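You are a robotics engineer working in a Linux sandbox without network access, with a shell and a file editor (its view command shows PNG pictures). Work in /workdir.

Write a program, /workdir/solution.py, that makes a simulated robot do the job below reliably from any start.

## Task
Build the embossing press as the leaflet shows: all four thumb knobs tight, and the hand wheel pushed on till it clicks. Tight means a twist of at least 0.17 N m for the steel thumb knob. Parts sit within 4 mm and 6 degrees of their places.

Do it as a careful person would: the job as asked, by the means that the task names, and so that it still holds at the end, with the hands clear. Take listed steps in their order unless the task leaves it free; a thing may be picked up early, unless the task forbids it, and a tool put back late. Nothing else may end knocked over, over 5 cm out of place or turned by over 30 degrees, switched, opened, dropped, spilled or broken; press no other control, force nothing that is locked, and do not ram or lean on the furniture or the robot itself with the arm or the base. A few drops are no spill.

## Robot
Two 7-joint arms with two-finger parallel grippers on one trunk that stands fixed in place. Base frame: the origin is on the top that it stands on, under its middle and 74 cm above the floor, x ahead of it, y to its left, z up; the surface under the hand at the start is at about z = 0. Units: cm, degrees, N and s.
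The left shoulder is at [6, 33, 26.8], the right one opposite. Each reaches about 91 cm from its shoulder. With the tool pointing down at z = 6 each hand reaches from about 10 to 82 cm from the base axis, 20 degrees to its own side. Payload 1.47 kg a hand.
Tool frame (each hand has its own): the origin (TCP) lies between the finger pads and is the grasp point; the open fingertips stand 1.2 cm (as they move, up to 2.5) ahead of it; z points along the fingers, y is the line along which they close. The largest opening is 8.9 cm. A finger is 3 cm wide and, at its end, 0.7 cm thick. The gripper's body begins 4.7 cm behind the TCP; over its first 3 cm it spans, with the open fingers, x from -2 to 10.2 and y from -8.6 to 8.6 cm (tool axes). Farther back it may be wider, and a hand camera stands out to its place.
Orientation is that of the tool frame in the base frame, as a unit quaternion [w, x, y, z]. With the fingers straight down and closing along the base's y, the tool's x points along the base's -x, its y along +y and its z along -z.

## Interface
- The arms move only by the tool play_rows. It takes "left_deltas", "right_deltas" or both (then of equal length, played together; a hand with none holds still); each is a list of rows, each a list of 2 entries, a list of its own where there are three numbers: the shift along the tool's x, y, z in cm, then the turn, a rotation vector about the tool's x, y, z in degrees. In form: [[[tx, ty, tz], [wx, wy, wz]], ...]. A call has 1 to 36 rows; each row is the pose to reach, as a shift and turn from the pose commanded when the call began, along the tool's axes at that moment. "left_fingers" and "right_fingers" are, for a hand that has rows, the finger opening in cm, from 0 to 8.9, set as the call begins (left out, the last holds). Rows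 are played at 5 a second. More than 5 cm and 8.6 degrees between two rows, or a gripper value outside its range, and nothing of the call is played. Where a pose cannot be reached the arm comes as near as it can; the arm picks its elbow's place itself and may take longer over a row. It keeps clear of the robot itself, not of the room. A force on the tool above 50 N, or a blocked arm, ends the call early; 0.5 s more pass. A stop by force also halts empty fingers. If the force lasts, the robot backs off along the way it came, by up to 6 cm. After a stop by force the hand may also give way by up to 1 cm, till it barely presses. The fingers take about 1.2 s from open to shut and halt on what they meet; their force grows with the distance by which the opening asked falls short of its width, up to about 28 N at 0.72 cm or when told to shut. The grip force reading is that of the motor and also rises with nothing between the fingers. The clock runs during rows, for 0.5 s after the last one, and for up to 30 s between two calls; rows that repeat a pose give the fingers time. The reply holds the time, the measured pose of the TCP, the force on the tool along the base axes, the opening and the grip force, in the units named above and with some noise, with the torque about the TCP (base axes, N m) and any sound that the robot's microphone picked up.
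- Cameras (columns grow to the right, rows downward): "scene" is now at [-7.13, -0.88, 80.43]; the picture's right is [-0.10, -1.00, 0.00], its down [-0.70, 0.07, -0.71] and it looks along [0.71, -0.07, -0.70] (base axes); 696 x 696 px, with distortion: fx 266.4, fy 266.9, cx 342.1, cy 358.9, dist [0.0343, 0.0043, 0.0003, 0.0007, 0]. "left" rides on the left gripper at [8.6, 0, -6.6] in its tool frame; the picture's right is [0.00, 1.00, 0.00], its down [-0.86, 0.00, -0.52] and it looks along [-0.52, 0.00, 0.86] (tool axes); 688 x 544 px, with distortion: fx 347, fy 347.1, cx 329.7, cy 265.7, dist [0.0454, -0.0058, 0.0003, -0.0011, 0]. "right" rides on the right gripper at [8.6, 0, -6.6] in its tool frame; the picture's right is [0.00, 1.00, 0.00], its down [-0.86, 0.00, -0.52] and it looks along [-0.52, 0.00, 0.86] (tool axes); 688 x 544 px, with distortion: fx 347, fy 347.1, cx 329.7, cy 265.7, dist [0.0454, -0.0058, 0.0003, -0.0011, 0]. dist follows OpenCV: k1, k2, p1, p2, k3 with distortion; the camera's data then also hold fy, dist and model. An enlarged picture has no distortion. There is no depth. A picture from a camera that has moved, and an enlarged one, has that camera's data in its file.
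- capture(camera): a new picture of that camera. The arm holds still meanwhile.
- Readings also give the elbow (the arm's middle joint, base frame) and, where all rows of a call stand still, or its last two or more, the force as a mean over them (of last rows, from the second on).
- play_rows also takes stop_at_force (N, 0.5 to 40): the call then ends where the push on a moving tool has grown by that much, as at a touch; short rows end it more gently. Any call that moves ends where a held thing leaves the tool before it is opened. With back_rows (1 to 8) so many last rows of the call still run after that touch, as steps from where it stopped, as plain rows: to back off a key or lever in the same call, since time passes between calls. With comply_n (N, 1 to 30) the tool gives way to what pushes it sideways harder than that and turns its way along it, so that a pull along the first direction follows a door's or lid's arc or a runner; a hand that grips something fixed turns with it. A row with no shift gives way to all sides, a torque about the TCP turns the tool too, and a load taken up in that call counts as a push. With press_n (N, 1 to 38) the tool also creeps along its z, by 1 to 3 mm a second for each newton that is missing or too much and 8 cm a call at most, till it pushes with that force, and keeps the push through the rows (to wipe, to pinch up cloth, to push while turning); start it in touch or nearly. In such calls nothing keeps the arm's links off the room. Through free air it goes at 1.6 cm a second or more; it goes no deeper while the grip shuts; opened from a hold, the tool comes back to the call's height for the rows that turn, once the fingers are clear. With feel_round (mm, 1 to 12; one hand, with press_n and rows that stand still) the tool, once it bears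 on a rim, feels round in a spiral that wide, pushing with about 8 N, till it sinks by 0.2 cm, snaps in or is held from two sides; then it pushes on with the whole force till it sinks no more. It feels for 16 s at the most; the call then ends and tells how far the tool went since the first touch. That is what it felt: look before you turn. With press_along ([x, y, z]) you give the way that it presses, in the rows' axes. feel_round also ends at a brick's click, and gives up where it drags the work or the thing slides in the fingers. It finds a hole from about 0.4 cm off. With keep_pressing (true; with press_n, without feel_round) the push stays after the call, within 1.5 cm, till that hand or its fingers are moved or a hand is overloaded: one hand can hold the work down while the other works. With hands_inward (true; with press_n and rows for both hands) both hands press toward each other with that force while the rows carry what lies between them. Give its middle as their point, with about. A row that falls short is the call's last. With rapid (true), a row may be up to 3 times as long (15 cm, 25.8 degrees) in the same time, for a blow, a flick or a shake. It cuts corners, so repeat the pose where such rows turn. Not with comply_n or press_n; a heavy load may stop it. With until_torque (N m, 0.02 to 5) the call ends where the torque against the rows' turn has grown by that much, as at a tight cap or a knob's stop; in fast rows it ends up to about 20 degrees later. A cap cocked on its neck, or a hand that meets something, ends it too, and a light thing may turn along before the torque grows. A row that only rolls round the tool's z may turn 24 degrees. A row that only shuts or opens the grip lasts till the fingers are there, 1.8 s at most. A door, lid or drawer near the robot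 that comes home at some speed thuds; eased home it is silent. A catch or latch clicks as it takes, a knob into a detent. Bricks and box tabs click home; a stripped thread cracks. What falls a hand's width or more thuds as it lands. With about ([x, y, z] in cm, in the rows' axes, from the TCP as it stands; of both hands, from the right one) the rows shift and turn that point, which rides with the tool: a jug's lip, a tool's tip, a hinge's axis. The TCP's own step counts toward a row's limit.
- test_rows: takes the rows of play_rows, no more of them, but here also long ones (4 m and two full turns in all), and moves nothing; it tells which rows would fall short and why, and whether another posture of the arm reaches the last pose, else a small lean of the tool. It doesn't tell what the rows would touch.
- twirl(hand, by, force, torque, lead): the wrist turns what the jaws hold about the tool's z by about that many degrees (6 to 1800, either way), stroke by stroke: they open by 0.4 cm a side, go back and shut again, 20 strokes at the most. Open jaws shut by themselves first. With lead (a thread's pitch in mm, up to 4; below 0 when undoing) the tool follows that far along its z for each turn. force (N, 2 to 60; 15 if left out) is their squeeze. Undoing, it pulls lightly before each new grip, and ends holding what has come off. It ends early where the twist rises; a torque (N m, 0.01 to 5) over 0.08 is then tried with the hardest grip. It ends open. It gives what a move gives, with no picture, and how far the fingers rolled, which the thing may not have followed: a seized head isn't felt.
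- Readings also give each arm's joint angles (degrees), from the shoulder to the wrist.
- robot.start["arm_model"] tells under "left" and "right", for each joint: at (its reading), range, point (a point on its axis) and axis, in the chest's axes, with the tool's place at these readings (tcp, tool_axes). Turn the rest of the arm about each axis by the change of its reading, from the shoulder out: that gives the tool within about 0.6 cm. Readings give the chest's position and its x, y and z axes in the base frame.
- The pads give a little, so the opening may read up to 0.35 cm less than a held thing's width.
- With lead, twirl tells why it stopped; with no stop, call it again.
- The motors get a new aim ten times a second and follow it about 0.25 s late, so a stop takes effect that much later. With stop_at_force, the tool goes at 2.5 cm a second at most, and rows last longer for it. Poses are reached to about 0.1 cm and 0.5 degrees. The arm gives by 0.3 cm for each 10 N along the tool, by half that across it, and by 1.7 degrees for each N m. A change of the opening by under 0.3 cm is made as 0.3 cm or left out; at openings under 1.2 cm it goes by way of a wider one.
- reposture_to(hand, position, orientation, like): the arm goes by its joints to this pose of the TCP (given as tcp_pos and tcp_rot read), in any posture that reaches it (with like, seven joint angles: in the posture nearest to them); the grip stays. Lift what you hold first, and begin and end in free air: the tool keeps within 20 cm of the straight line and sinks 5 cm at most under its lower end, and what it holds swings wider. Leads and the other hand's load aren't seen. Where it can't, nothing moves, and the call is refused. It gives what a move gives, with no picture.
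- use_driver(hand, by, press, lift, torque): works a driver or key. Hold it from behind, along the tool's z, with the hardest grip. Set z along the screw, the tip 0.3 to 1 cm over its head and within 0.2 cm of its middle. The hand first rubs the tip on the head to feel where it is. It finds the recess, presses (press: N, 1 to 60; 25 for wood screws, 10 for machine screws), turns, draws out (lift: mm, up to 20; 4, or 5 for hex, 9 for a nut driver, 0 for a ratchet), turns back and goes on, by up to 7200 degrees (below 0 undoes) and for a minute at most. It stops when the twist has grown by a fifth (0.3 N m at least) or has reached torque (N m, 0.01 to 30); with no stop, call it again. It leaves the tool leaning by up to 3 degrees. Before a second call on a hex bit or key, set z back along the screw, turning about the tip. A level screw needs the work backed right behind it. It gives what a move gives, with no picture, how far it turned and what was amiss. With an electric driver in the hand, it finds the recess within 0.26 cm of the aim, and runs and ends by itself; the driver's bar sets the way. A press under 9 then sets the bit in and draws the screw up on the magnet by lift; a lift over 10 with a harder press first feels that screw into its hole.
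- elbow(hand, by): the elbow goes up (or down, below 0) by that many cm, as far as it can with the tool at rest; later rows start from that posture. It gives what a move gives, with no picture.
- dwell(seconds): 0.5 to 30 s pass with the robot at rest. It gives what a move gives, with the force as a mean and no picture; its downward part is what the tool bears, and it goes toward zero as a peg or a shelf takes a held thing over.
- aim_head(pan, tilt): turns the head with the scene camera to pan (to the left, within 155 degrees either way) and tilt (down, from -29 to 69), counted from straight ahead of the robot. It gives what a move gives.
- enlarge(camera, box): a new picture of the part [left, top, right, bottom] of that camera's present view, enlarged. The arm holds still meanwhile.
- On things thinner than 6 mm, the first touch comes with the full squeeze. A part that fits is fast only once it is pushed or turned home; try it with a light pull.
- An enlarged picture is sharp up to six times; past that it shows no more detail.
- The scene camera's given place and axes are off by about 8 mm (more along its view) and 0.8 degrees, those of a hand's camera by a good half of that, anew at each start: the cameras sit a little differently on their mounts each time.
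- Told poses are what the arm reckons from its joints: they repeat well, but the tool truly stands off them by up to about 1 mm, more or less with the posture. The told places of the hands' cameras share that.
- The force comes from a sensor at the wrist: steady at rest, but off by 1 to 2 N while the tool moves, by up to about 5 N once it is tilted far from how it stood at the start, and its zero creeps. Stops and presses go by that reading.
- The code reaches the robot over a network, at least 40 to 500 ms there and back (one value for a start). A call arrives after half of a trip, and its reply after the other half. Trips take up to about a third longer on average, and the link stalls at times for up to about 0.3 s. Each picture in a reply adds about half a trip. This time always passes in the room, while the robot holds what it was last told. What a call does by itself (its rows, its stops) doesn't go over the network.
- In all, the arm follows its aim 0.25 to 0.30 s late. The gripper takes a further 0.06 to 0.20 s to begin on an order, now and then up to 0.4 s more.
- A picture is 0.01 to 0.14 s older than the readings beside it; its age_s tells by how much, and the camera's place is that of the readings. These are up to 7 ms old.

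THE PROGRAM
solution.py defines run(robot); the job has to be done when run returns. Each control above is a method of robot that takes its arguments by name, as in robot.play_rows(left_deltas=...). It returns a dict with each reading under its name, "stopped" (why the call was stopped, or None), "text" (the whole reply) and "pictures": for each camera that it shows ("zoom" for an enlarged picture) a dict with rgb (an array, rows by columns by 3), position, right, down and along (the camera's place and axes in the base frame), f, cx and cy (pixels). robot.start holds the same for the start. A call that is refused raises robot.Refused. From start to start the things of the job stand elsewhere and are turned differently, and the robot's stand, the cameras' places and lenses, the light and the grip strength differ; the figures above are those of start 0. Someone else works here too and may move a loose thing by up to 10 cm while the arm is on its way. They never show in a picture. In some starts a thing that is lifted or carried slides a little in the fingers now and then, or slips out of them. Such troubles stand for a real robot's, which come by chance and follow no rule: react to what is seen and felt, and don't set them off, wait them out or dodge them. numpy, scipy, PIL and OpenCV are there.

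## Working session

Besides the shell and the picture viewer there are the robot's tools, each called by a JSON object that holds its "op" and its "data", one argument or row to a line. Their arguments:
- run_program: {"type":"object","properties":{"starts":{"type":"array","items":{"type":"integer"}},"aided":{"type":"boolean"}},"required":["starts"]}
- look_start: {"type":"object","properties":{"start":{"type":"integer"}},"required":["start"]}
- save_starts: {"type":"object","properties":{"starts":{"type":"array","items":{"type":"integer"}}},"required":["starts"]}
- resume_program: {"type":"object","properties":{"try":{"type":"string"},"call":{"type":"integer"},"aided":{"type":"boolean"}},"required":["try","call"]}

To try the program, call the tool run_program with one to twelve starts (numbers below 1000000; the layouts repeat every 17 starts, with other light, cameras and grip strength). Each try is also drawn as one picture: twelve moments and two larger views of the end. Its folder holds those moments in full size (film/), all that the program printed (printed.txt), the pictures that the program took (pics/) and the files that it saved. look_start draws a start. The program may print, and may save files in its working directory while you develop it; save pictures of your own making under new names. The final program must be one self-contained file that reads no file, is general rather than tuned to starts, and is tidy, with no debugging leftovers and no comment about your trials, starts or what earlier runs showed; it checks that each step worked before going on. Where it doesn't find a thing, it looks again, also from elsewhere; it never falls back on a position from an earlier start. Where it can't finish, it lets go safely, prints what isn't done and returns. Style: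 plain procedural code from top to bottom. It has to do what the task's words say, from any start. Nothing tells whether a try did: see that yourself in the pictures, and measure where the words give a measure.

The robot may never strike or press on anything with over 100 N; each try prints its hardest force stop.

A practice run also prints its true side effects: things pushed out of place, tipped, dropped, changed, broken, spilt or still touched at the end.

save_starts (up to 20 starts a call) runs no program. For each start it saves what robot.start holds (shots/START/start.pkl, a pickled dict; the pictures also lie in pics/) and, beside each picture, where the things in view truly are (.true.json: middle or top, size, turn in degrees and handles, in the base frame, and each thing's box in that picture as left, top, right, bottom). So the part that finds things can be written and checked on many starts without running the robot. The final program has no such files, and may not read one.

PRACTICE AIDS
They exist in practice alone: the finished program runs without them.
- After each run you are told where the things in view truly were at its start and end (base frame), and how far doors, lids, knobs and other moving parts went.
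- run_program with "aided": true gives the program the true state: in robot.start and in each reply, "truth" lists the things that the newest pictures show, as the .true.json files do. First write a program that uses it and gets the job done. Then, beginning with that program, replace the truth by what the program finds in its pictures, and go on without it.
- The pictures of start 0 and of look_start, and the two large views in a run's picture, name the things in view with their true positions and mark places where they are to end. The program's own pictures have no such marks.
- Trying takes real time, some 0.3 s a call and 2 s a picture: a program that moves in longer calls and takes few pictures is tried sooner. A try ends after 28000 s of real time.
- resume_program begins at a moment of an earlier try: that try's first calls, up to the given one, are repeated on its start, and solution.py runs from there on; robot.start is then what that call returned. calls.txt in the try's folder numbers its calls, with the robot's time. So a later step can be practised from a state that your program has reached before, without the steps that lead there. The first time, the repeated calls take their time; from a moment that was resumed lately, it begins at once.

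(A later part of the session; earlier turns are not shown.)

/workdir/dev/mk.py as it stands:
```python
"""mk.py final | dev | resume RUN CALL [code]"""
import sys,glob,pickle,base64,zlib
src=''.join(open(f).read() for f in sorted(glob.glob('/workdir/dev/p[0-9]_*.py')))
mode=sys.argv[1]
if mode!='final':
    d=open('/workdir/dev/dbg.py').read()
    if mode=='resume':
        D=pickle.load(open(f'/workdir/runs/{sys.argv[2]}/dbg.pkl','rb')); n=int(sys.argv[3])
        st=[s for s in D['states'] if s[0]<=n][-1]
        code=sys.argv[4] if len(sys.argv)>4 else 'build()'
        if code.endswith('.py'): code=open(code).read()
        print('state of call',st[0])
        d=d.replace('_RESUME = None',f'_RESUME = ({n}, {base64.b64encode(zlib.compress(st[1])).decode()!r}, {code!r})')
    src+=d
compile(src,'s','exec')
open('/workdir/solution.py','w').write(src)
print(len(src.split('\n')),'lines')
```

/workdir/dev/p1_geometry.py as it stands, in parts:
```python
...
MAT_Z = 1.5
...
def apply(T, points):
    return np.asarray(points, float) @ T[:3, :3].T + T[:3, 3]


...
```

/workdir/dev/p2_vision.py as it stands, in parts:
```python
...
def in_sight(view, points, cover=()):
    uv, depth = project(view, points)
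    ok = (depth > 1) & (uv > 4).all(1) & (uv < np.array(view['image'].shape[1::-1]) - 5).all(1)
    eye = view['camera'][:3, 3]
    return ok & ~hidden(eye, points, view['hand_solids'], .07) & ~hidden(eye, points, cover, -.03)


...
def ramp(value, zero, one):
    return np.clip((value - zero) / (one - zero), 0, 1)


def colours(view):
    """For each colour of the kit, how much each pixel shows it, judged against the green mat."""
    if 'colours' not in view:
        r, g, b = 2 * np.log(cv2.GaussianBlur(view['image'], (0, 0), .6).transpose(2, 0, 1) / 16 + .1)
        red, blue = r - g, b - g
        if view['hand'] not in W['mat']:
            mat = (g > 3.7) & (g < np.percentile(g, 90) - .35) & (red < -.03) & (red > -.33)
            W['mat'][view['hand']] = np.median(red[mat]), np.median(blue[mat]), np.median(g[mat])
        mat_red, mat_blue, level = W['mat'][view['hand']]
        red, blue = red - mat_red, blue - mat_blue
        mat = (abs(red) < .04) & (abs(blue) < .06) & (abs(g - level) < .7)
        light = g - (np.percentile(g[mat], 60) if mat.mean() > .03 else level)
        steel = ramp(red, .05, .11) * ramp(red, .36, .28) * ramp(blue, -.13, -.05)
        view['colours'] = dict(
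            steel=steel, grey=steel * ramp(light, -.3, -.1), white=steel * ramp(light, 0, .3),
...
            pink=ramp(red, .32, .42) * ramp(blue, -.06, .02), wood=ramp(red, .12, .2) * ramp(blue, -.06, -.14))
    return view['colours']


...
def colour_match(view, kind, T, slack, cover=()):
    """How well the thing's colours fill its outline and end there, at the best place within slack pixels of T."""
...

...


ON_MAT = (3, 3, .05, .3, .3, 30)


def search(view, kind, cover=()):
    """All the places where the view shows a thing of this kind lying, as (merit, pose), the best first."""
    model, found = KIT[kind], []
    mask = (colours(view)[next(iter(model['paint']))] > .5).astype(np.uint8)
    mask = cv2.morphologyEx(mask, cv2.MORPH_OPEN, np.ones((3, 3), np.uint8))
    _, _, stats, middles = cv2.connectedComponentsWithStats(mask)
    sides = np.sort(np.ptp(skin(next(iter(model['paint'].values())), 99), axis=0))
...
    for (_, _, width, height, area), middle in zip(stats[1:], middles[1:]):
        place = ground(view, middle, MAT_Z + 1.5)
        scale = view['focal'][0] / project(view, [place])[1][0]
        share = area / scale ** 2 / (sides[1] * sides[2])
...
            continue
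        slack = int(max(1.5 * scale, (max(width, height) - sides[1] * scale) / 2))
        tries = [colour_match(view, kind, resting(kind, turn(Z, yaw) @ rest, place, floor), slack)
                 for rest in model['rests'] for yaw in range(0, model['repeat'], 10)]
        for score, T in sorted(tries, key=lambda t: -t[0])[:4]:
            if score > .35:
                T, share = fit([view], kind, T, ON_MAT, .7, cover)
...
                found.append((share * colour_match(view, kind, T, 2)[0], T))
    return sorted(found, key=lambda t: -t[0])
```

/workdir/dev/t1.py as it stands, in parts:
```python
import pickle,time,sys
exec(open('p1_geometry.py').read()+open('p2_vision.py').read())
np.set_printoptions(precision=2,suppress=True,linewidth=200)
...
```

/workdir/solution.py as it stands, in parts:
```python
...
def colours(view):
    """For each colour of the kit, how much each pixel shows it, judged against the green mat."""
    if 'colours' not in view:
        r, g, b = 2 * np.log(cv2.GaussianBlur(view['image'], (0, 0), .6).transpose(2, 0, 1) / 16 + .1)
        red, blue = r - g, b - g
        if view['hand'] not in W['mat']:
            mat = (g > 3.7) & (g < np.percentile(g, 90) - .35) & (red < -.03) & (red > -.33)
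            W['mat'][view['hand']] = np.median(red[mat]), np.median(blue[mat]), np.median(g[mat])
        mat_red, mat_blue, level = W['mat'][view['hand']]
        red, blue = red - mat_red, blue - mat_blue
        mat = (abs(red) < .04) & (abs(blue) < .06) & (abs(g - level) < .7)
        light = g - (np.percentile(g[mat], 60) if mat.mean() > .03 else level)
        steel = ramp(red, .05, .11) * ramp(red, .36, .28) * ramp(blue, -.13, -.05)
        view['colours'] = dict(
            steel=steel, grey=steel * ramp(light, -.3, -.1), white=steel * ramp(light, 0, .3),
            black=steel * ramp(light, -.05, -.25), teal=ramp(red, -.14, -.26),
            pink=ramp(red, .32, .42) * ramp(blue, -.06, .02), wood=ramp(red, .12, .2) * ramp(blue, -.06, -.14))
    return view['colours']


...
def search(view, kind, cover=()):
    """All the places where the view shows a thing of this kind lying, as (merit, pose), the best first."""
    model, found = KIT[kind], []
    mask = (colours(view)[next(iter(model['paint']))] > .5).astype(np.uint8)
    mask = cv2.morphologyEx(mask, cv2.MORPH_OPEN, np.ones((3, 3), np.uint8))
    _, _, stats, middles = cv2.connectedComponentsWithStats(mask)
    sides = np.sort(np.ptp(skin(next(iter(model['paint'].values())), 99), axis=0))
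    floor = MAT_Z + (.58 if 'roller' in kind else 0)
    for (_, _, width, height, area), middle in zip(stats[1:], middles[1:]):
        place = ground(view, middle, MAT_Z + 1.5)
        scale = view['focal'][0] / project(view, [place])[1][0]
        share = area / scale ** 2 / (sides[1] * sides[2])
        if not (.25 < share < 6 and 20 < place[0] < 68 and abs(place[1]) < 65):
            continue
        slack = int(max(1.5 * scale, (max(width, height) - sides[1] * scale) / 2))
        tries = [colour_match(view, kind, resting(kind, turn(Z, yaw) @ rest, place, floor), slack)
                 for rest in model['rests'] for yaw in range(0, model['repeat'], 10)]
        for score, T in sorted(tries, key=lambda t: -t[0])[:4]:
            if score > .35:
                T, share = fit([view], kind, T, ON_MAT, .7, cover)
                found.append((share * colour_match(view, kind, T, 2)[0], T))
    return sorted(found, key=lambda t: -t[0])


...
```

```bash
cd /workdir/dev; python3 - <<'E'
s=open('p2_vision.py').read()
s=s.replace("""            black=steel * ramp(light, -.05, -.25), teal=ramp(red, -.14, -.26),
            pink=ramp(red, .32, .42) * ramp(blue, -.06, .02), wood=ramp(red, .12, .2) * ramp(blue, -.06, -.14))
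""","""            black=steel * ramp(light, .1, -.15), teal=ramp(red, -.14, -.26), mat=mat,
            pink=ramp(red, .32, .42) * ramp(blue, -.06, .02), wood=ramp(red, .12, .2) * ramp(blue, -.06, -.14))
""")
s=s.replace("""ON_MAT = (3, 3, .05, .3, .3, 30)
""","""def mat_outline(view):
    mask = cv2.morphologyEx(colours(view)['mat'].astype(np.uint8), cv2.MORPH_OPEN, np.ones((5, 5), np.uint8))
    _, labels, stats, _ = cv2.connectedComponentsWithStats(mask)
    areas = stats[:, 4] * (np.arange(len(stats)) > 0)
    return cv2.convexHull(np.argwhere((areas >= .1 * areas.max())[labels])[:, ::-1].astype(np.float32))


ON_MAT = (3, 3, .05, .3, .3, 30)
""")
s=s.replace("""    floor = MAT_Z + (.58 if 'roller' in kind else 0)
""","""    floor, mat = MAT_Z + (.58 if 'roller' in kind else 0), mat_outline(view)
""")
s=s.replace("""        if not (.25 < share < 6 and 20 < place[0] < 68 and abs(place[1]) < 65):
""","""        if not .25 < share < 6 or cv2.pointPolygonTest(mat, tuple(middle), True) < -2 * scale:
""")
s=s.replace("""                found.append((share * colour_match(view, kind, T, 2)[0], T))
""","""                share *= ramp(in_sight(view, apply(T, model['skin'])).mean(), .5, .95)
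                found.append((share * colour_match(view, kind, T, 2)[0], T))
""")
open('p2_vision.py','w').write(s)
E
sed -i 's/for st in (4,12):/for st in (4,12,9,3):/' t1.py; python3 t1.py
```

```text
4 left base 0.29 [41.07 -5.97] -1 | 0.20 [40.98 -8.91] 179
4 left lower block 0.64 [54.76 11.2 ] 179
4 left steel roller 0.21 [61.57 -1.34] 179 | 0.18 [56.4  17.17] 90
4 left feed table 0.70 [56.55  0.44] -1
4 left tall block 0.58 [54.84 17.07] 179 | 0.24 [54.87 -1.07] 90
4 left rubber roller 
4 left pressure block 0.59 [54.86 22.86] -1
4 left bridge 0.67 [36.16 16.22] -1
4 left thumb knob 0.73 [45.55 25.87] 29 | 0.65 [45.44 14.87] 5 | 0.63 [45.37  9.37] -2 | 0.63 [45.5  20.36] -3 | 0.16 [55.73 22.78] -0
4 left gear guard 0.35 [54.74 27.65] -89
4 left hand wheel 0.69 [55.11 28.26] -1
3.293839931488037 {'left': (np.float32(-0.17933774), np.float32(-0.09396458), np.float32(4.667714))}
4 right base 0.60 [40.93 -6.42] -0 | 0.28 [40.91 -9.53] 180
4 right lower block 0.72 [ 54.34 -26.13] -0
4 right steel roller 0.41 [ 43.67 -34.03] -0 | 0.19 [ 57.89 -14.49] -0
4 right feed table 0.88 [56.4  -0.45] -0 | 0.79 [ 56.34 -15.3 ] -0 | 0.27 [ 43.37 -16.34] 90 | 0.26 [ 45.77 -14.06] -1
4 right tall block 0.65 [ 54.32 -32.06] -0 | 0.31 [ 43.24 -31.16] 90 | 0.22 [ 54.69 -13.65] 90 | 0.22 [54.8   1.19] 90 | 0.21 [ 54.66 -16.25] 89 | 0.17 [ 43.22 -36.91] 79
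4 right rubber roller 0.58 [ 36.54 -34.21] -0
4 right pressure block 0.63 [ 54.26 -38.04] 180 | 0.41 [ 36.1 -31.1] 89 | 0.27 [ 35.9  -38.28] 100
4 right bridge 
4 right thumb knob 0.83 [45.06  8.63] 13 | 0.33 [ 51.68 -37.88] 3
4 right gear guard 0.64 [ 54.21 -44.  ] -0
4 right hand wheel 0.27 [ 54.62 -46.06] -5
5.021572589874268 {'left': (np.float32(-0.17933774), np.float32(-0.09396458), np.float32(4.667714)), 'right': (np.float32(-0.1622963), np.float32(-0.083679914), np.float32(4.5835133))}
12 left base 0.55 [41.46 13.23] -0 | 0.27 [41.4   9.99] 180
12 left lower block 0.59 [54.99 30.37] -0 | 0.53 [54.88 -6.2 ] 0
12 left steel roller 0.24 [55.6  18.75] 180 | 0.24 [57.93 36.17] -90 | 0.19 [55.85 36.16] 89 | 0.17 [61.97  8.77] 180
12 left feed table 0.84 [56.84  4.74] 0 | 0.78 [56.89 19.49] 180 | 0.36 [46.35 16.76] 1
12 left tall block 0.73 [55.03 36.32] -0 | 0.24 [58.56 20.96] 90 | 0.23 [55.48 20.99] 90 | 0.20 [55.15  3.65] 90 | 0.15 [ 44.04 -11.09] 88
12 left rubber roller 
12 left pressure block 0.69 [55.03 42.28] -0 | 0.33 [ 36.72 -12.89] 91 | 0.15 [ 54.75 -11.71] -2
12 left bridge 0.87 [36.21 35.46] -0
12 left thumb knob 0.78 [45.64 45.04] 1 | 0.78 [45.62 39.51] 23 | 0.70 [45.56 28.47] 25 | 0.69 [45.6  33.99] 27
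12 left gear guard 0.23 [54.71 46.2 ] 162
12 left hand wheel 0.64 [55.14 47.82] -0
5.848062038421631 {'left': (np.float32(-0.06514096), np.float32(-0.15447092), np.float32(4.418508))}
12 right base 
12 right lower block 0.88 [55.17 -6.61] -0
12 right steel roller 0.36 [ 44.17 -14.53] -2 | 0.28 [ 44.47 -16.3 ] -180
12 right feed table 0.33 [57.21  4.26] -1 | 0.15 [46.62  4.1 ] -1 | 0.15 [58.61  2.64] 89
12 right tall block 0.83 [ 55.11 -12.53] -1 | 0.24 [48.21  5.13] 90 | 0.22 [ 44.07 -11.52] 89 | 0.22 [ 44. -17.] 89 | 0.18 [55.8   4.37] 89
12 right rubber roller 0.65 [ 37.35 -14.5 ] -1
12 right pressure block 0.55 [ 55.01 -18.34] -3 | 0.44 [ 36.47 -17.  ] 89 | 0.30 [ 36.73 -10.4 ] 82
12 right bridge 
12 right thumb knob 0.17 [ 55.87 -18.48] 15
12 right gear guard 0.89 [ 55.   -24.47] 180
12 right hand wheel 0.19 [ 55.05 -24.47] 17
3.8863227367401123 {'left': (np.float32(-0.06514096), np.float32(-0.15447092), np.float32(4.418508)), 'right': (np.float32(-0.09343481), np.float32(-0.12970543), np.float32(4.471875))}
9 left base 0.71 [41.56 12.58] 0 | 0.36 [41.56  9.4 ] 180
9 left lower block 0.76 [55.16 -7.32] 0 | 0.72 [55.02 29.91] 0
9 left steel roller 0.18 [62.33  5.83] -180 | 0.18 [55.73 19.44] -180 | 0.17 [56.7  35.76] 92
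9 left feed table 0.88 [57.04 18.94] 0 | 0.87 [57.1   3.92] 0 | 0.35 [46.45 16.26] 1
9 left tall block 0.76 [55.03 35.87] 0 | 0.25 [55.39  2.17] 90 | 0.23 [55.31 17.33] 90 | 0.22 [55.39  4.23] 90 | 0.21 [55.61 20.5 ] 90
9 left rubber roller 
9 left pressure block 0.68 [54.93 41.82] 0 | 0.27 [ 37.02 -12.81] 77
9 left bridge 0.86 [36.11 34.82] -0
9 left thumb knob 0.76 [45.57 39.01] 8 | 0.76 [45.55 27.92] 22 | 0.75 [45.56 44.54] 1 | 0.66 [45.55 33.47] 25 | 0.16 [ 43.99 -13.  ] -10
9 left gear guard 0.20 [54.68 45.82] 161
9 left hand wheel 0.63 [55.07 47.39] 0
5.7595274448394775 {'left': (np.float32(-0.11974859), np.float32(-0.08609104), np.float32(4.457223))}
9 right base 
9 right lower block 0.82 [54.74 -7.14] -0
9 right steel roller 0.37 [ 43.62 -14.99] -0 | 0.20 [ 43.91 -16.86] 178
9 right feed table 0.41 [56.69  3.74] -0 | 0.20 [46.12  3.56] -0
9 right tall block 0.81 [ 54.7  -13.07] -0 | 0.28 [47.67  4.53] 90 | 0.23 [ 43.65 -17.83] 91 | 0.21 [ 43.77 -12.11] 89 | 0.19 [55.08  4.35] 89
9 right rubber roller 0.63 [ 36.92 -15.13] -0
9 right pressure block 0.50 [ 54.66 -19.01] -0 | 0.40 [ 36.5  -17.77] 90 | 0.29 [ 36.42 -11.18] 99 | 0.18 [36.57  8.36] 111
9 right bridge 
9 right thumb knob 
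9 right gear guard 0.72 [ 54.82 -25.  ] 180
9 right hand wheel 0.19 [ 54.9  -24.89] -0
3.7146990299224854 {'left': (np.float32(-0.11974859), np.float32(-0.08609104), np.float32(4.457223)), 'right': (np.float32(-0.10981083), np.float32(-0.0991354), np.float32(4.469794))}
3 left base 0.52 [41.05  3.43] -0 | 0.24 [41.02  0.36] 180
3 left lower block 0.51 [54.62 20.62] -0
3 left steel roller 0.17 [56.26 26.79] 90
3 left feed table 0.67 [56.45  9.82] -0 | 0.58 [56.4  -4.93] 0 | 0.29 [45.96  7.5 ] 1 | 0.18 [46.16  2.25] 3
3 left tall block 0.65 [54.58 26.52] -0 | 0.22 [54.75 -5.88] 90 | 0.22 [54.79 11.1 ] 90
3 left rubber roller 
3 left pressure block 0.59 [54.55 32.32] -1
3 left bridge 0.80 [35.83 25.54] -0
3 left thumb knob 0.65 [45.21 35.26] 8 | 0.64 [45.17 24.21] 23 | 0.63 [45.17 29.75] -2 | 0.54 [45.16 18.69] 9
3 left gear guard 0.21 [54.01 36.95] 0
3 left hand wheel 0.60 [54.72 37.88] 0
4.150560140609741 {'left': (np.float32(-0.08896828), np.float32(-0.16058397), np.float32(4.4522114))}
3 right base 0.46 [42.05  3.85] 0 | 0.28 [42.07  0.76] -180
3 right lower block 0.83 [ 55.67 -15.94] -0
3 right steel roller 0.46 [ 44.91 -24.03] 1 | 0.18 [62.94 -9.18] -0
3 right feed table 0.62 [57.62 -4.86] 180 | 0.17 [46.9  -4.63] -0
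3 right tall block 0.63 [ 55.65 -21.97] -0 | 0.29 [48.55 -4.36] 90 | 0.22 [55.89 -2.99] 90 | 0.21 [ 44.45 -21.01] 90 | 0.17 [ 44.67 -27.08] 88 | 0.15 [56.25 -5.31] 90
3 right rubber roller 0.65 [ 37.65 -24.01] 0
3 right pressure block 0.68 [ 55.71 -28.12] 180 | 0.34 [ 37.02 -20.47] 85 | 0.30 [ 37.19 -27.97] 99 | 0.16 [38.18 -1.42] 113
3 right bridge 
3 right thumb knob 0.18 [ 56.54 -28.23] 17
3 right gear guard 0.59 [ 55.62 -34.12] -0
3 right hand wheel 
4.9676127433776855 {'left': (np.float32(-0.08896828), np.float32(-0.16058397), np.float32(4.4522114)), 'right': (np.float32(-0.13084245), np.float32(-0.1265986), np.float32(4.5759373))}Traceback (most recent call last):
  File "/workdir/dev/t1.py", line 28, in <module>
    cv2.imwrite('/workdir/v/a.png',np.vstack([np.hstack(ims[:2]),np.hstack(ims[2:])])[...,::-1])
                                   ~~~~~~~~~^^^^^^^^^^^^^^^^^^^^^^^^^^^^^^^^^^^^^^^^^
    return _nx.concatenate(arrs, 0, dtype=dtype, casting=casting)
           ~~~~~~~~~~~~~~~^^^^^^^^^^^^^^^^^^^^^^^^^^^^^^^^^^^^^^^
ValueError: all the input array dimensions except for the concatenation axis must match exactly, but along dimension 1, the array at index 0 has size 1376 and the array at index 1 has size 4128
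```

```bash
cd /workdir/dev; python3 mk.py dev
```

```text
1009 lines
```

{"op": "run_program", "data": {
  "starts": [0],
  "aided": true
}}

```text
start 0: the program ran to its end; ended at 150 s after 83 calls; force stops 0; side effects: ep high0 is still touched; picture: runs/008_start0/film.png
truly, at the start (base frame, cm): lower bearing block middle [55.0, -16.5, 2.8], turned 90.0 degrees; tall bearing block middle [55.0, -22.5, 3.2], turned 90.0 degrees; pressure block middle [55.0, -28.5, 2.1], turned 90.0 degrees; feed table middle [57.0, -5.5, 3.7], turned 90.0 degrees; lower bearing block middle [55.0, 20.5, 2.8], turned 90.0 degrees; tall bearing block middle [55.0, 26.5, 3.2], turned 90.0 degrees; pressure block middle [55.0, 32.5, 2.1], turned 90.0 degrees; feed table middle [57.0, 9.5, 3.7], turned 90.0 degrees; steel roller middle [44.1, -25.2, 3.9], turned 180.0 degrees; rubber roller middle [37.1, -24.4, 3.9], turned 180.0 degrees; press bridge middle [36.0, 25.5, 3.2], turned 90.0 degrees; gear guard middle [55.0, -34.5, 5.5], turned 90.0 degrees; steel thumb knob middle [45.5, 18.5, 2.4], turned 90.0 degrees; steel thumb knob middle [45.5, 24.1, 2.4], turned 90.0 degrees; steel thumb knob middle [45.5, 29.7, 2.4], turned 90.0 degrees; steel thumb knob middle [45.5, 35.3, 2.4], turned 90.0 degrees
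truly, at the end (base frame, cm): lower bearing block middle [41.6, -4.5, 4.0], turned 90.0 degrees; tall bearing block middle [37.5, 11.3, 18.3], turned 87.0 degrees; pressure block middle [55.0, -28.5, 2.1], turned 90.0 degrees; feed table middle [57.0, -5.5, 3.7], turned 90.0 degrees; lower bearing block middle [55.0, 20.5, 2.8], turned 90.0 degrees; tall bearing block middle [55.0, 26.5, 3.2], turned 90.0 degrees; pressure block middle [55.0, 32.5, 2.1], turned 90.0 degrees; feed table middle [57.0, 9.5, 3.7], turned 90.0 degrees; steel roller middle [44.1, -25.1, 3.9], turned 180.0 degrees; rubber roller middle [37.1, -24.3, 3.9], turned 180.0 degrees; press bridge middle [36.0, 25.5, 3.2], turned 90.0 degrees; steel thumb knob middle [45.5, 18.5, 2.4], turned 90.0 degrees; steel thumb knob middle [45.5, 24.1, 2.4], turned 90.0 degrees; steel thumb knob middle [45.5, 29.7, 2.4], turned 90.0 degrees; steel thumb knob middle [45.5, 35.3, 2.4], turned 90.0 degrees; hand wheel middle [55.0, 37.8, 3.0], turned 90.0 degrees
Traceback (most recent call last):
  File "solution.py", line 1000, in run
    _run(robot)
    ~~~~^^^^^^^
  File "solution.py", line 859, in run
    build()
    ~~~~~^^
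  File "solution.py", line 871, in build
    raise Trouble(f'the {kind} did not go on')
<run_path>.Trouble: the lower block did not go on

calls 83 real 167 cpu 15
```

```bash
cd /workdir; cut -c1-330 runs/008_start0/log.txt | head -150
```

```text
#1 t4 l reposture_to {'position': [45, 26, 34], 'orientation': [-0.0, 0.98, -0.0, 0.17], 'like': [10, -10, 0, 110, 0, 70, 0]} -> [44.99 25.95 33.94] rel[  0.1 -20.1   0.1] F[-0.1  0.   0.1] M[ 0.01 -0.01  0.01] w8.88 g0.0 j[ 29 -33 -13 134 -15  59  23] el[-4. 40. 54.]  
#2 t8 r reposture_to {'position': [45, -26, 34], 'orientation': [-0.0, 0.98, -0.0, 0.17], 'like': [10, -10, 0, 110, 0, 70, 0]} -> [ 45.03 -26.02  34.01] rel[  0.1 -20.1  -0.1] F[ 0.5  0.4 -0.1] M[-0.05  0.06 -0.02] w8.88 g0.1 j[ 30 -33 -14 134 -15  60  22] el[ -3. -40.  54.]  
#3 t9 l play_rows {'left_fingers': 8.9, 'left_deltas': 2} -> [44.99 26.08 34.08] rel[  0.1 -20.    0. ] F[-0.1 -0.3  0.1] M[ 0.04 -0.02  0.01] w8.88 g0.1 j[ 29 -33 -13 134 -15  60  22] el[-4. 40. 54.]  left joints allow a turn about the tool's z of: [230.0, -210.0]
#4 l capture
search 4 base 0.71 [41.6  3.2  2.7] [ 0. -0.  0.] | 0.33 [41.6  0.1  2.6] [   0.    0. -180.]
#5 t11 r play_rows {'right_fingers': 8.9, 'right_deltas': 2} -> [ 44.92 -25.99  34.01] rel[  0.1 -20.    0. ] F[ 0.1  0.2 -0.2] M[-0.02  0.01 -0.01] w8.88 g0.1 j[ 30 -33 -14 134 -15  60  22] el[ -4. -40.  54.]  right joints allow a turn about the tool's z of: [210.0, -230.0]
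#6 r capture
search 6 base 0.56 [41.5  2.9  2.5] [-1. -0.  0.] | 0.29 [41.5 -0.2  2.6] [ -1.   1. 180.] | 0.14 [ 58.1 -50.6   2.7] [   0.   -0. -179.] | 0.14 [ 58.  -47.5   2.7] [-0. -0.  1.] | 0.14 [ 53.3 -50.7   2.7] [-0.  0. 90.] | 0.13 [ 56.4 -50.7   2.7] [ -0.  -0. -90.]
> calibrate left
  #7 t14 r play_rows {'right_fingers': 8.9, 'right_deltas': 3} -> [ 45.05 -29.8   32.02] rel[ -0.3 -19.9   0. ] F[ 0.3  0.4 -0.2] M[-0.05  0.03 -0.02] w8.88 g0.0 j[ 28 -34 -17 138 -17  57  18] el[ -4. -40.  54.]  right joints allow a turn about the tool's z of: [220.0, -230.0]
  #8 t16 l play_rows {'left_deltas': 7} -> [41.51  9.96 21.46] rel[-20.2   0.1   0.2] F[0.  0.  0.3] M[ 0.02 -0.01  0.  ] w8.88 g0.0 j[ 44 -14 -18 138  18  49  15] el[ 5. 36. 56.]  left joints allow a turn about the tool's z of: [250.0, -160.0]
  #9 l capture
  #10 t20 l play_rows {'left_deltas': 17} -> [41.58  3.23 20.78] rel[  0.1   0.3 -90.2] F[-0.4  0.2  0.3] M[-0.02 -0.06  0.  ] w8.88 g0.0 j[ 51   0 -11 120   0  60 -50] el[10. 29. 56.]  left joints allow a turn about the tool's z of: [120.0, -220.0]
  #11 l capture
  #12 t25 l play_rows {'left_deltas': 17} -> [46.53  3.16 19.96] rel[-0.3 15.7  0. ] F[-0.2 -0.3  0.4] M[ 0.05 -0.02 -0.02] w8.88 g0.1 j[ 52  20 -22  97  16  80  25] el[17. 23. 53.]  left joints allow a turn about the tool's z of: [200.0, -180.0]
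  #13 l capture
  #14 t29 l play_rows {'left_deltas': 17} -> [41.61  3.21 20.72] rel[ 0.3  0.1 89.8] F[-0.1  0.1  0. ] M[-0.01 -0.01  0.  ] w8.88 g0.1 j[ 63   1 -23 120   0  60 130] el[10. 29. 56.]  left joints allow a turn about the tool's z of: [300.0, -40.0]
  #15 l capture
  #16 t33 l play_rows {'left_deltas': 17} -> [35.36  3.24 21.74] rel[ -0.  -18.1   0.1] F[ 0.  -0.1  0.1] M[0.02 0.   0.01] w8.88 g0.1 j[ 73 -18 -20 139 -27  50  70] el[ 6. 38. 56.]  left joints allow a turn about the tool's z of: [270.0, -110.0]
  #17 l capture
  #18 t35 l play_rows {'left_deltas': 5} -> [41.59 -1.35 28.26] rel[10.  -0.1 -0.1] F[0.1 0.  0. ] M[0.   0.01 0.  ] w8.88 g0.0 j[ 71  10 -26  96  -3  82  45] el[11. 24. 55.]  left joints allow a turn about the tool's z of: [220.0, -130.0]
  #19 l capture
< calibrate [ 0.2  -0.06  0.16 -0.04  0.05 -0.15 -0.36] base [41.61  3.13  2.67] r[ 0.01 -0.25  0.21]
> calibrate right
  #20 t39 l play_rows {'left_fingers': 8.9, 'left_deltas': 12} -> [44.94 36.24 31.93] rel[ -0.2 -20.    0.1] F[ 0.1 -0.4  0.1] M[0.06 0.   0.02] w8.88 g0.0 j[ 52 -48 -42 136 -39  67  27] el[-3. 50. 49.]  left joints allow a turn about the tool's z of: [220.0, -230.0]
  #21 t42 r play_rows {'right_deltas': 10} -> [41.58 -3.59 21.46] rel[20.  -0.   0.2] F[0.1 0.6 0.1] M[-0.09  0.02  0.01] w8.88 g0.0 j[ 46  -8 -12 132  21  46  20] el[  8. -33.  56.]  right joints allow a turn about the tool's z of: [150.0, -200.0]
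  #22 r capture
  #23 t46 r play_rows {'right_deltas': 17} -> [41.63  3.16 20.75] rel[  0.    0.4 -90.3] F[ 0.1  0.2 -0.1] M[-0.02  0.01  0.01] w8.88 g0.2 j[ 46   8  -1 110   0  61 135] el[ 13. -26.  55.]  right joints allow a turn about the tool's z of: [40.0, -310.0]
  #24 r capture
  #25 t50 r play_rows {'right_deltas': 17} -> [46.48  3.23 20.01] rel[-0.3 15.7  0. ] F[-0.2 -0.2  0.2] M[ 0.03 -0.03 -0.01] w8.88 g0.1 j[36 26  3 86  8 81 36] el[ 20. -23.  51.]  right joints allow a turn about the tool's z of: [150.0, -250.0]
  #26 r capture
  #27 t54 r play_rows {'right_deltas': 17} -> [41.57  3.16 20.67] rel[ 0.  0. 90.] F[-0.1  0.2  0.2] M[-0.02 -0.01  0.  ] w8.88 g0.0 j[ 32   8  14 111  -2  61 -43] el[ 13. -27.  55.]  right joints allow a turn about the tool's z of: [220.0, -130.0]
  #28 r capture
  #29 t58 r play_rows {'right_deltas': 17} -> [35.35  3.16 21.73] rel[  0.2 -18.1   0. ] F[ 0.3  0.8 -0.3] M[-0.11  0.03 -0.04] w8.88 g0.1 j[ 34  -7  22 130 -16  48  66] el[  6. -31.  57.]  right joints allow a turn about the tool's z of: [110.0, -240.0]
  #30 r capture
  #31 t60 r play_rows {'right_deltas': 5} -> [41.62  7.73 28.26] rel[-9.9  0.   0. ] F[-0.2  0.1 -0.3] M[-0.01 -0.03  0.01] w8.88 g0.1 j[ 35  21  21  82 -13  88  57] el[ 17. -23.  52.]  right joints allow a turn about the tool's z of: [120.0, -240.0]
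  #32 r capture
< calibrate [-0.31 -0.14 -0.04 -0.12 -0.03 -0.16 -0.31] base [41.57  3.23  2.61] r[ 0.01 -0.28  0.17]
#33 t64 r play_rows {'right_fingers': 8.9, 'right_deltas': 12} -> [ 45.02 -29.81  32.07] rel[ -0.2 -20.   -0.1] F[ 0.3  0.7 -0.2] M[-0.09  0.03 -0.03] w8.88 g0.1 j[ 17 -33  -9 138 -10  56  13] el[ -5. -37.  54.]  right joints allow a turn about the tool's z of: [220.0, -230.0]
#34 t66 l play_rows {'left_fingers': 8.9, 'left_deltas': 5} -> [45.01 25.17 31.98] rel[ -0.  -20.    0.1] F[-0.1  0.2  0. ] M[-0.02 -0.02  0.  ] w8.88 g0.1 j[ 59 -39 -35 135 -34  64  39] el[ 1. 48. 52.]  left joints allow a turn about the tool's z of: [240.0, -210.0]
#35 l capture
#36 t68 l play_rows {'left_fingers': 8.9, 'left_deltas': 5} -> [44.95 36.23 32.08] rel[  0.2 -20.    0. ] F[-0.2 -0.3  0. ] M[ 0.05 -0.03  0.02] w8.88 g0.0 j[ 53 -49 -42 136 -39  67  27] el[-3. 50. 49.]  left joints allow a turn about the tool's z of: [220.0, -230.0]
#37 t69 r play_rows {'right_fingers': 8.9, 'right_deltas': 5} -> [ 44.93 -18.77  32.08] rel[  0.1 -19.9   0.3] F[ 0.1  0.6 -0.2] M[-0.08  0.   -0.03] w8.88 g0.2 j[ 21 -27   2 134  -8  55  26] el[ -2. -36.  55.]  right joints allow a turn about the tool's z of: [200.0, -240.0]
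#38 r capture
> take_stock 
  search 35 lower block 0.67 [55.2 20.4  1.5] [ 0. -0.  0.]
  search 35 steel roller 0.17 [57.6 26.2  3.9] [ -0.   0. -93.] | 0.15 [55.9 26.3  3.9] [ 0.  0. 88.]
  search 35 feed table 0.83 [57.2  9.4  1.6] [   0.   -0. -180.] | 0.42 [57.3 -5.6  1.5] [ 0. -0.  0.] | 0.31 [46.6  7.   1.5] [ 0. -0.  1.] | 0.15 [43.6  5.4  1.5] [-0.  0. 91.]
  search 35 tall block 0.75 [55.2 26.4  1.5] [ 0. -0.  0.] | 0.21 [55.5  9.8  1.5] [ 0.  0. 90.] | 0.13 [56.  -5.9  1.5] [-0. -0. 86.]
  search 35 rubber roller 0.15 [55.1 32.4  3.9] [ 0.  0. 90.]
  search 35 pressure block 0.76 [55.1 32.4  1.5] [-0. -0.  0.] | 0.17 [37.4 -7.4  1.5] [-0. -0. 69.] | 0.16 [40.4 -8.2  1.5] [-0.  0.  0.]
  search 35 bridge 0.98 [36.2 25.4  1.6] [0. 0. 0.]
  search 35 thumb knob 0.78 [45.6 35.2  1.5] [ 0. -0.  3.] | 0.75 [45.6 24.   1.5] [-0.  0.  1.] | 0.71 [45.6 29.6  1.5] [ 0.  0. -1.] | 0.66 [45.6 18.4  1.5] [-0.  0.  9.] | 0.12 [54.2 32.2  1.5] [0. 0. 2.]
  search 35 gear guard 0.24 [54.5 36.9  1.5] [  0.   0. 174.]
  search 35 hand wheel 0.79 [55.2 38.   1.5] [-0.  0. 30.]
  search 38 lower block 0.82 [ 55.1 -16.4   1.5] [ 0. -0.  0.]
  search 38 steel roller 0.50 [ 44.2 -24.5   3.9] [-0. -0.  0.] | 0.23 [55.7 -4.9  3.9] [0. 0. 0.] | 0.18 [ 58.  -22.2   3.9] [  0.  -0. -90.] | 0.16 [60.6  9.8  3.9] [ -0.   0. -90.]
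  search 38 feed table 0.86 [57.  -5.5  1.5] [ 0. -0.  0.] | 0.46 [57.   9.6  1.5] [ 0. -0.  0.] | 0.22 [43.4 -6.8  1.5] [ 0.  0. 90.] | 0.19 [46.4 -4.6  1.5] [-0.  0. -1.] | 0.16 [59.3 10.1  1.5] [-0. -0. 91.]
  search 38 tall block 0.66 [ 55.1 -22.5   1.5] [-0. -0.  0.] | 0.26 [55.3 -3.8  1.5] [ 0.  0. 90.] | 0.26 [55.3 10.1  1.5] [ 0.  0. 90.] | 0.25 [55.3 -5.9  1.5] [ 0.  0. 90.] | 0.24 [ 44.1 -21.5   1.5] [ 0.  0. 91.] | 0.17 [48.  -6.   1.5] [ 0.  0. 90.]
  search 38 rubber roller 0.67 [ 37.2 -24.5   3.9] [0. 0. 0.] | 0.18 [36.2  3.8  3.9] [-0. -0.  0.]
  search 38 pressure block 0.79 [ 55.2 -28.5   1.5] [ 0. -0.  0.] | 0.29 [ 36.5 -21.4   1.5] [-0. -0. 96.] | 0.27 [ 36.6 -28.9   1.5] [-0.  0. 78.] | 0.25 [35.2  8.7  1.5] [-0.  0. 91.] | 0.25 [37.7 11.2  1.5] [-0. -0.  0.] | 0.18 [37.8 -1.8  1.5] [  0.  -0. 113.]
  search 38 gear guard 0.52 [ 55.1 -34.5   1.5] [ 0.  0. -0.]
  search 38 hand wheel 0.14 [ 55.7 -36.2   1.5] [ 0. -0. 13.]
< take_stock True bridge [36.2 25.4  1.6] [0. 0. 0.]; feed table [57.  -5.5  1.5] [ 0. -0.  0.]; feed table [57.  -5.5  1.5] [ 0. -0.  0.]; lower block [ 55.1 -16.4   1.5] [ 0. -0.  0.]; lower block [ 55.1 -16.4   1.5] [ 0. -0.  0.]; hand wheel [55.2 38.   1.5] [-0.  0. 30.]; pressure block [ 55.2 -28.5   1.5] [ 0. -0.  0.]; pre
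> pick lower block ((0, -7.8, 0),) STATE 38
  #39 t80 r play_rows {'right_fingers': 4.2, 'right_deltas': 9} -> [ 55.17 -16.57  12.  ] rel[ 0.2 -0.  -0.1] F[0.3 0.3 0. ] M[-0.02  0.04  0.  ] w4.2 g0.0 j[ 19  16   0 115   0  49  18] el[ 19. -29.  53.]  right joints allow a turn about the tool's z of: [190.0, -200.0]
  #40 r capture
  fit [40] lower block share 0.98 [ 55.02 -16.43   1.5 ] r[ 0.16 -0.04  0.28] moved [-0.09  0.01  0.01] [0.02 0.01 0.03] err[0.02 0.06 0.  ] true yaw 90.0 tilt 0
  #41 t82 r play_rows {'right_fingers': 4.2, 'right_deltas': 2} -> [ 54.94 -16.43  10.09] rel[ 0.2 -0.1  0.3] F[0.1 0.3 0.4] M[-0.03  0.02  0.  ] w4.2 g0.1 j[ 19  18   0 116   0  46  18] el[ 19. -29.  53.]  right joints allow a turn about the tool's z of: [190.0, -230.0]
  #42 t84 r play_rows {'stop_at_force': 5, 'right_deltas': 11} -> [ 55.05 -16.4    5.65] rel[ 0.2 -0.2  0.3] F[0.  0.5 0.2] M[-0.07  0.    0.01] w4.2 g0.1 j[ 19  23   0 117   0  39  18] el[ 21. -28.  52.]  right joints allow a turn about the tool's z of: [190.0, -230.0]
  #43 t87 r play_rows {'right_deltas': 5, 'right_fingers': 1.3} -> [ 55.05 -16.41   5.66] rel[ 0.2 -0.2  0.3] F[0.  0.1 0.4] M[-0.05 -0.03 -0.01] w2.21 g24.3 j[ 19  23   0 118   0  39  18] el[ 21. -28.  52.]  right joints allow a turn about the tool's z of: [190.0, -230.0]
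  #44 t88 r play_rows {'right_deltas': 5} -> [ 55.05 -16.43   8.68] rel[ 0.2 -0.2  0.3] F[ 0.   0.3 -0.5] M[-0.03  0.   -0.01] w2.21 g23.8 j[ 19  20   0 117   0  44  18] el[ 20. -28.  53.]  right joints allow a turn about the tool's z of: [190.0, -230.0]
< pick right room 0.98 held [-0.05  0.01  4.16] r[179.93   0.11   0.3 ]
> slide_on lower block
  > line_up lower block
    #45 t91 r play_rows {'right_deltas': 10} -> [41.65 -4.54 18.78] rel[ 0.2 -0.   0.3] F[ 0.   0.6 -0.5] M[-0.08 -0.01  0.  ] w2.21 g23.9 j[ 29   0   9 124   0  56  38] el[ 10. -30.  56.]  right joints allow a turn about the tool's z of: [130.0, -210.0]
    #46 r capture
    > see_in_hand 
      fit [46] lower block share 0.98 [41.57 -4.49 14.6 ] r[-0.11  0.57  0.56] moved [-0.03  0.04 -0.02] [-0.27  0.38  0.29] err[-0.02  0.01  0.  ] true yaw 90.0 tilt 0
    < see_in_hand True held [-0.08 -0.03  4.18] r[179.66  -0.34   0.9 ]
    fit [46] base share 0.66 [41.55  3.25  2.61] r[ 0.01 -0.28  0.12] moved [-0.03  0.02 -0.  ] [ 0.    0.   -0.05] 
    #47 t92 r play_rows {'right_deltas': 2} -> [41.64 -4.56 16.78] rel[ 0.2 -0.8 -0.3] F[-0.1  0.5 -0.5] M[-0.07 -0.03 -0.01] w2.21 g24.1 j[ 29   1  10 126  -1  52  40] el[ 10. -30.  56.]  right joints allow a turn about the tool's z of: [130.0, -210.0]
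    #48 r capture
    > see_in_hand 
      fit [48] lower block share 0.98 [41.6  -4.51 12.6 ] r[-0.05 -0.16 -0.21] moved [-0.02 -0.   -0.01] [ 0.06  0.07 -0.08] err[-0.01  0.09 -0.  ] true yaw 90.0 tilt 1
    < see_in_hand True held [-0.1  -0.03  4.18] r[179.72  -0.21   1.01]
    fit [48] base share 0.69 [41.52  3.26  2.61] r[ 0.01 -0.28  0.09] moved [-0.03  0.01 -0.  ] [-0.    0.   -0.02] 
  < line_up True
  #49 t94 r play_rows {'right_deltas': 2} -> [41.53 -4.69 16.58] rel[ 0.1 -1.3  0.1] F[ 0.2  0.5 -0.4] M[-0.08  0.03 -0.01] w2.21 g23.9 j[ 29   1  10 127  -1  51  39] el[ 10. -29.  56.]  right joints allow a turn about the tool's z of: [130.0, -210.0]
  #50 t97 r play_rows {'stop_at_force': 6, 'right_deltas': 36} -> [41.58 -4.6  14.73] rel[ 0.1 -1.3  0.2] F[-0.1  0.3  0.2] M[-0.07  0.01  0.01] w2.21 g23.8 j[ 29   2  10 128  -2  48  40] el[ 11. -29.  56.] stopped in row 12 (right hand): the force on the tool changed by as much as was asked; the commanded pose now lies on the r
  #51 t98 r play_rows {'right_deltas': 4} -> [41.53 -4.61 16.8 ] rel[ 0.1 -1.3  0.1] F[-0.3  0.4 -0.5] M[-0.05 -0.04  0.  ] w2.21 g24.1 j[ 29   1  10 127  -1  51  40] el[ 10. -30.  56.]  right joints allow a turn about the tool's z of: [130.0, -210.0]
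  > line_up lower block
    #52 t99 r play_rows {'right_deltas': 2} -> [41.65 -4.58 16.79] rel[ 0.2 -0.6 -0.3] F[ 0.1  0.3 -0.4] M[-0.04  0.01  0.  ] w2.21 g24.0 j[ 29   1  10 126   0  52  39] el[ 11. -29.  56.]  right joints allow a turn about the tool's z of: [130.0, -210.0]
    #53 r capture
    > see_in_hand 
      fit [53] lower block share 0.99 [41.6  -4.54 12.63] r[-0.01  0.43 -0.1 ] moved [ 0.01 -0.01  0.02] [0.04 0.36 0.11] err[0.01 0.06 0.03] true yaw 90.0 tilt 0
    < see_in_hand True held [-0.09 -0.02  4.16] r[179.76  -0.38   1.58]
    fit [53] base share 0.67 [41.52  3.25  2.61] r[ 0.01 -0.28  0.08] moved [ 0.01 -0.01  0.  ] [ 0.    0.   -0.02] 
  < line_up True
  #54 t100 r play_rows {'right_deltas': 2} -> [41.47 -4.59 16.57] rel[ 0.1 -1.3 -0.1] F[-0.1  0.2 -0.6] M[-0.01 -0.01  0.  ] w2.21 g24.1 j[ 29   1  10 127  -1  51  40] el[ 10. -29.  56.]  right joints allow a turn about the tool's z of: [130.0, -210.0]
  #55 t108 r play_rows {'stop_at_force': 6, 'right_deltas': 36} -> [41.53 -4.54  7.42] rel[ 0.2 -1.4 -0.1] F[-0.2  0.2  0.3] M[-0.06 -0.02  0.01] w2.21 g23.8 j[ 29  11  10 132  -4  36  42] el[ 15. -27.  55.] stopped in row 32 (right hand): the force on the tool changed by as much as was asked; the commanded pose now lies on the 
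  > let_go lower block
    #56 t109 r play_rows {'right_deltas': 3, 'right_fingers': 3.2} -> [41.56 -4.54  7.42] rel[ 0.2 -1.4 -0.1] F[ 0.2  0.6 -0.1] M[-0.09  0.02  0.  ] w3.16 g0.1 j[ 29  11  10 132  -4  36  42] el[ 15. -27.  55.]  right joints allow a turn about the tool's z of: [140.0, -250.0]
    #57 t111 r play_rows {'right_deltas': 7} -> [41.56 -4.53 14.44] rel[ 0.2 -1.4 -0.1] F[-0.1  0.5  0.1] M[-0.06 -0.01 -0.01] w3.16 g0.1 j[ 29   3  10 129  -2  47  40] el[ 11. -29.  56.]  right joints allow a turn about the tool's z of: [130.0, -210.0]
    #58 r capture
    fit [58] lower block share 0.90 [41.6  -4.45  2.67] r[0.72 0.19 0.11] moved [0.06 0.11 0.06] [ 0.73  0.56 -0.01] err[ 0.    0.04 -0.03] true yaw 90.0 tilt 0
  < let_go True
< slide_on True
> pick lower block ((0, 7.8, 0),) STATE 58
  #59 t114 r play_rows {'right_fingers': 4.2, 'right_deltas': 10} -> [ 55.18 -16.53  12.06] rel[ 0.5 -0.1  0.2] F[-0.2  0.2 -0.3] M[-0.03 -0.04  0.01] w4.17 g0.1 j[ 17  16   1 115   0  48  18] el[ 19. -29.  53.]  right joints allow a turn about the tool's z of: [160.0, -200.0]
  #60 r capture
  fit [60] lower block share 0.44 [ 54.93 -16.71   1.49] r[ 0.17 -0.06  0.08] moved [-0.18 -0.26 -0.  ] [ 0.03 -0.01 -0.17] err[ 13.33 -12.21  -1.21] true yaw 90.0 tilt 0
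  #61 t115 r play_rows {'right_fingers': 4.2, 'right_deltas': 2} -> [ 54.89 -16.67  10.06] rel[0.  0.  0.2] F[-0.1  0.5  0. ] M[-0.07 -0.02  0.  ] w4.17 g0.2 j[ 17  18   1 116   0  46  19] el[ 19. -29.  53.]  right joints allow a turn about the tool's z of: [190.0, -230.0]
  #62 t118 r play_rows {'stop_at_force': 5, 'right_deltas': 11} -> [ 54.93 -16.67   5.61] rel[0.  0.  0.2] F[-0.1  0.3  0. ] M[-0.05 -0.01  0.  ] w4.17 g0.0 j[ 17  23   1 118  -1  40  19] el[ 21. -28.  52.]  right joints allow a turn about the tool's z of: [190.0, -230.0]
  #63 t120 r play_rows {'right_deltas': 5, 'right_fingers': 1.3} -> [ 54.94 -16.65   5.65] rel[ 0.1 -0.1  0.2] F[-0.2  1.4  0.9] M[-0.02 -0.01  0.  ] w2.32 g26.3 j[ 17  23   1 118  -1  40  19] el[ 21. -28.  52.]  right joints allow a turn about the tool's z of: [190.0, -230.0]
  #64 t122 r play_rows {'right_deltas': 5} -> [ 54.96 -16.71   8.59] rel[-0.  -0.1  0.2] F[ 0.1  0.4 -0.7] M[-0.06 -0.01 -0.01] w2.32 g26.7 j[ 17  20   1 117  -1  44  19] el[ 20. -28.  53.]  right joints allow a turn about the tool's z of: [190.0, -230.0]
< pick right room 1.96 held [-0.02 -0.    4.16] r[-179.95   -0.24   -0.09]
> slide_on lower block
  > line_up lower block
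    #65 t125 r play_rows {'right_deltas': 13} -> [41.51 11.07 18.84] rel[ 0.5 -0.6  0.2] F[ 0.   0.5 -0.6] M[-0.07 -0.01 -0.01] w2.32 g26.5 j[39 20 14 98 -6 62 55] el[ 17. -23.  52.]  right joints allow a turn about the tool's z of: [130.0, -260.0]
    #66 r capture
    > see_in_hand 
      fit [66] lower block share 0.34 [41.4  11.11 14.8 ] r[ 0.16  2.44 -1.1 ] moved [-0.13 -0.    0.12] [-0.35  2.96 -1.17] err[-0.14 15.6  12.1 ] true yaw 90.0 tilt 0
      fit [66] lower block share 0.29 [41.86 11.06 14.37] r[ 0.7   3.58 -1.34] moved [-0.27 -0.05 -0.32] [ 0.19  4.1  -1.4 ] err[ 0.34 15.54 11.67] true yaw 90.0 tilt 0
      fit [66] lower block share 0.35 [41.16 11.09 14.66] r[ 0.2  -3.1  -0.62] moved [ 0.22 -0.02 -0.02] [-0.3  -2.58 -0.71] err[-0.51 15.58 11.95] true yaw 90.0 tilt 0
      fit [66] lower block share 0.25 [41.59 11.09 14.01] r[ 0.39  3.46 -1.22] moved [ 0.05 -0.03 -0.07] [-0.11  3.98 -1.28] err[ 0.07 15.58 11.31] true yaw 90.0 tilt 0
      fit [66] lower block share 0.26 [41.52 11.09 13.61] r[ 0.65 -0.42 -1.03] moved [-0.03 -0.03  0.13] [ 0.14  0.1  -1.11] err[-0.09 15.57 10.91] true yaw 90.0 tilt 0
      fit [66] lower block share 0.23 [40.86 11.08 14.94] r[ 0.3   8.92 -0.14] moved [ 0.19 -0.02  0.18] [-0.19 -2.56 -0.25] err[-0.54 15.58 12.23] true yaw 90.0 tilt 0
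      fit [66] lower block share 0.28 [41.82 11.13 14.49] r[  0.51 -11.7   -0.72] moved [-0.58  0.02 -0.29] [ 0.04  0.82 -0.74] err[-0.04 15.62 11.76] true yaw 90.0 tilt 0
      fit [66] lower block share 0.24 [39.92 11.09 14.94] r[ 0.33 16.72  0.01] moved [ 0.14 -0.01 -0.12] [-0.11 -7.76 -0.16] err[-1.31 15.58 12.18] true yaw 90.0 tilt 0
      fit [66] lower block share 0.26 [43.45 11.08 15.06] r[  0.92 -29.18  -0.14] moved [ 0.15 -0.03 -0.03] [ 0.35 -3.66 -0.07] err[ 1.21 15.56 12.19] true yaw 90.0 tilt 0
    < see_in_hand True held [-0.4   0.01  4.18] r[179.68   1.32  -3.97]
    fit [66] base share 0.72 [41.58  3.19  2.62] r[ 0.01 -0.28  0.15] moved [ 0.06 -0.06  0.01] [-0.    0.    0.07] 
    #67 t127 r play_rows {'right_deltas': 2} -> [42.19 11.01 16.85] rel[0.2 2.5 0.7] F[ 0.   0.4 -0.8] M[-0.06 -0.02  0.01] w2.32 g26.5 j[38 24 14 96 -4 62 52] el[ 18. -22.  52.]  right joints allow a turn about the tool's z of: [130.0, -260.0]
    #68 r capture
    > see_in_hand 
      fit [68] lower block share 0.32 [41.33 11.02 12.57] r[-0.32  4.36 -0.25] moved [-0.28  0.01 -0.12] [-0.27  4.37 -0.1 ] err[-0.17 15.52  9.87] true yaw 90.0 tilt 0
      fit [68] lower block share 0.24 [41.85 11.03 12.47] r[-0.41  4.74 -0.61] moved [-0.36  0.01 -0.19] [-0.36  4.75 -0.47] err[ 0.36 15.53  9.77] true yaw 90.0 tilt 0
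      fit [68] lower block share 0.34 [41.25 11.   12.72] r[-0.2 -2.7  0. ] moved [0.24 0.   0.  ] [-0.16 -2.69  0.15] err[-0.41 15.51 10.02] true yaw 90.0 tilt 0
      fit [68] lower block share 0.27 [41.98 11.03 12.36] r[-0.2  -3.83 -0.09] moved [0.39 0.02 0.27] [-0.16 -3.82  0.06] err[ 0.29 15.53  9.66] true yaw 90.0 tilt 0
      fit [68] lower block share 0.29 [41.6  11.   11.56] r[-0.02  5.4  -0.66] moved [ 0.04 -0.02  0.06] [ 0.03  5.4  -0.51] err[ 0.12 15.5   8.85] true yaw 90.0 tilt 0
      fit [68] lower block share 0.32 [41.06 11.01 13.03] r[-0.37  6.79 -0.42] moved [0.3  0.02 0.13] [-0.21 -5.2  -0.3 ] err[-0.39 15.52 10.32] true yaw 90.0 tilt 0
      fit [68] lower block share 0.34 [42.32 11.01 12.85] r[ -0.01 -10.11  -0.9 ] moved [-0.17 -0.01  0.19] [-0.05  1.9  -0.7 ] err[ 0.49 15.51 10.13] true yaw 90.0 tilt 0
      fit [68] lower block share 0.21 [39.9  11.02 13.45] r[-0.65 28.95  0.1 ] moved [-0.01  0.03  0.13] [-0.25  3.96  0.17] err[-1.07 15.53 10.59] true yaw 90.0 tilt 0
      fit [68] lower block share 0.40 [43.42 11.01 12.69] r[  0.6  -28.29  -0.3 ] moved [ 0.   -0.02 -0.15] [ 0.31 -3.28  0.02] err[ 1.21 15.5   9.83] true yaw 90.0 tilt 0
    < see_in_hand True held [1.41 0.04 4.1 ] r[-173.32   -1.41   47.76]
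    fit [68] base share 0.67 [41.59  3.2   2.64] r[ 0.01 -0.27  0.18] moved [0.01 0.01 0.02] [-0.    0.    0.03] 
  < line_up True
  #69 t129 r play_rows {'right_deltas': 6} -> [42.45 11.01 16.62] rel[-0.7 30.4  1.2] F[-0.3  0.2  0. ] M[-0.03 -0.1   0.02] w2.32 g26.4 j[32 45 17 64  9 94 44] el[ 26. -19.  44.]  right joints allow a turn about the tool's z of: [140.0, -240.0]
  #70 t132 r play_rows {'stop_at_force': 6, 'right_deltas': 36} -> [42.45 11.   14.37] rel[-0.7 30.3  1.2] F[-0.3  0.3  0.8] M[-0.04 -0.08  0.03] w2.32 g26.2 j[32 46 17 67  9 91 44] el[ 26. -19.  44.] stopped in row 12 (right hand): the force on the tool changed by as much as was asked; the commanded pose now lies on the row's l
```

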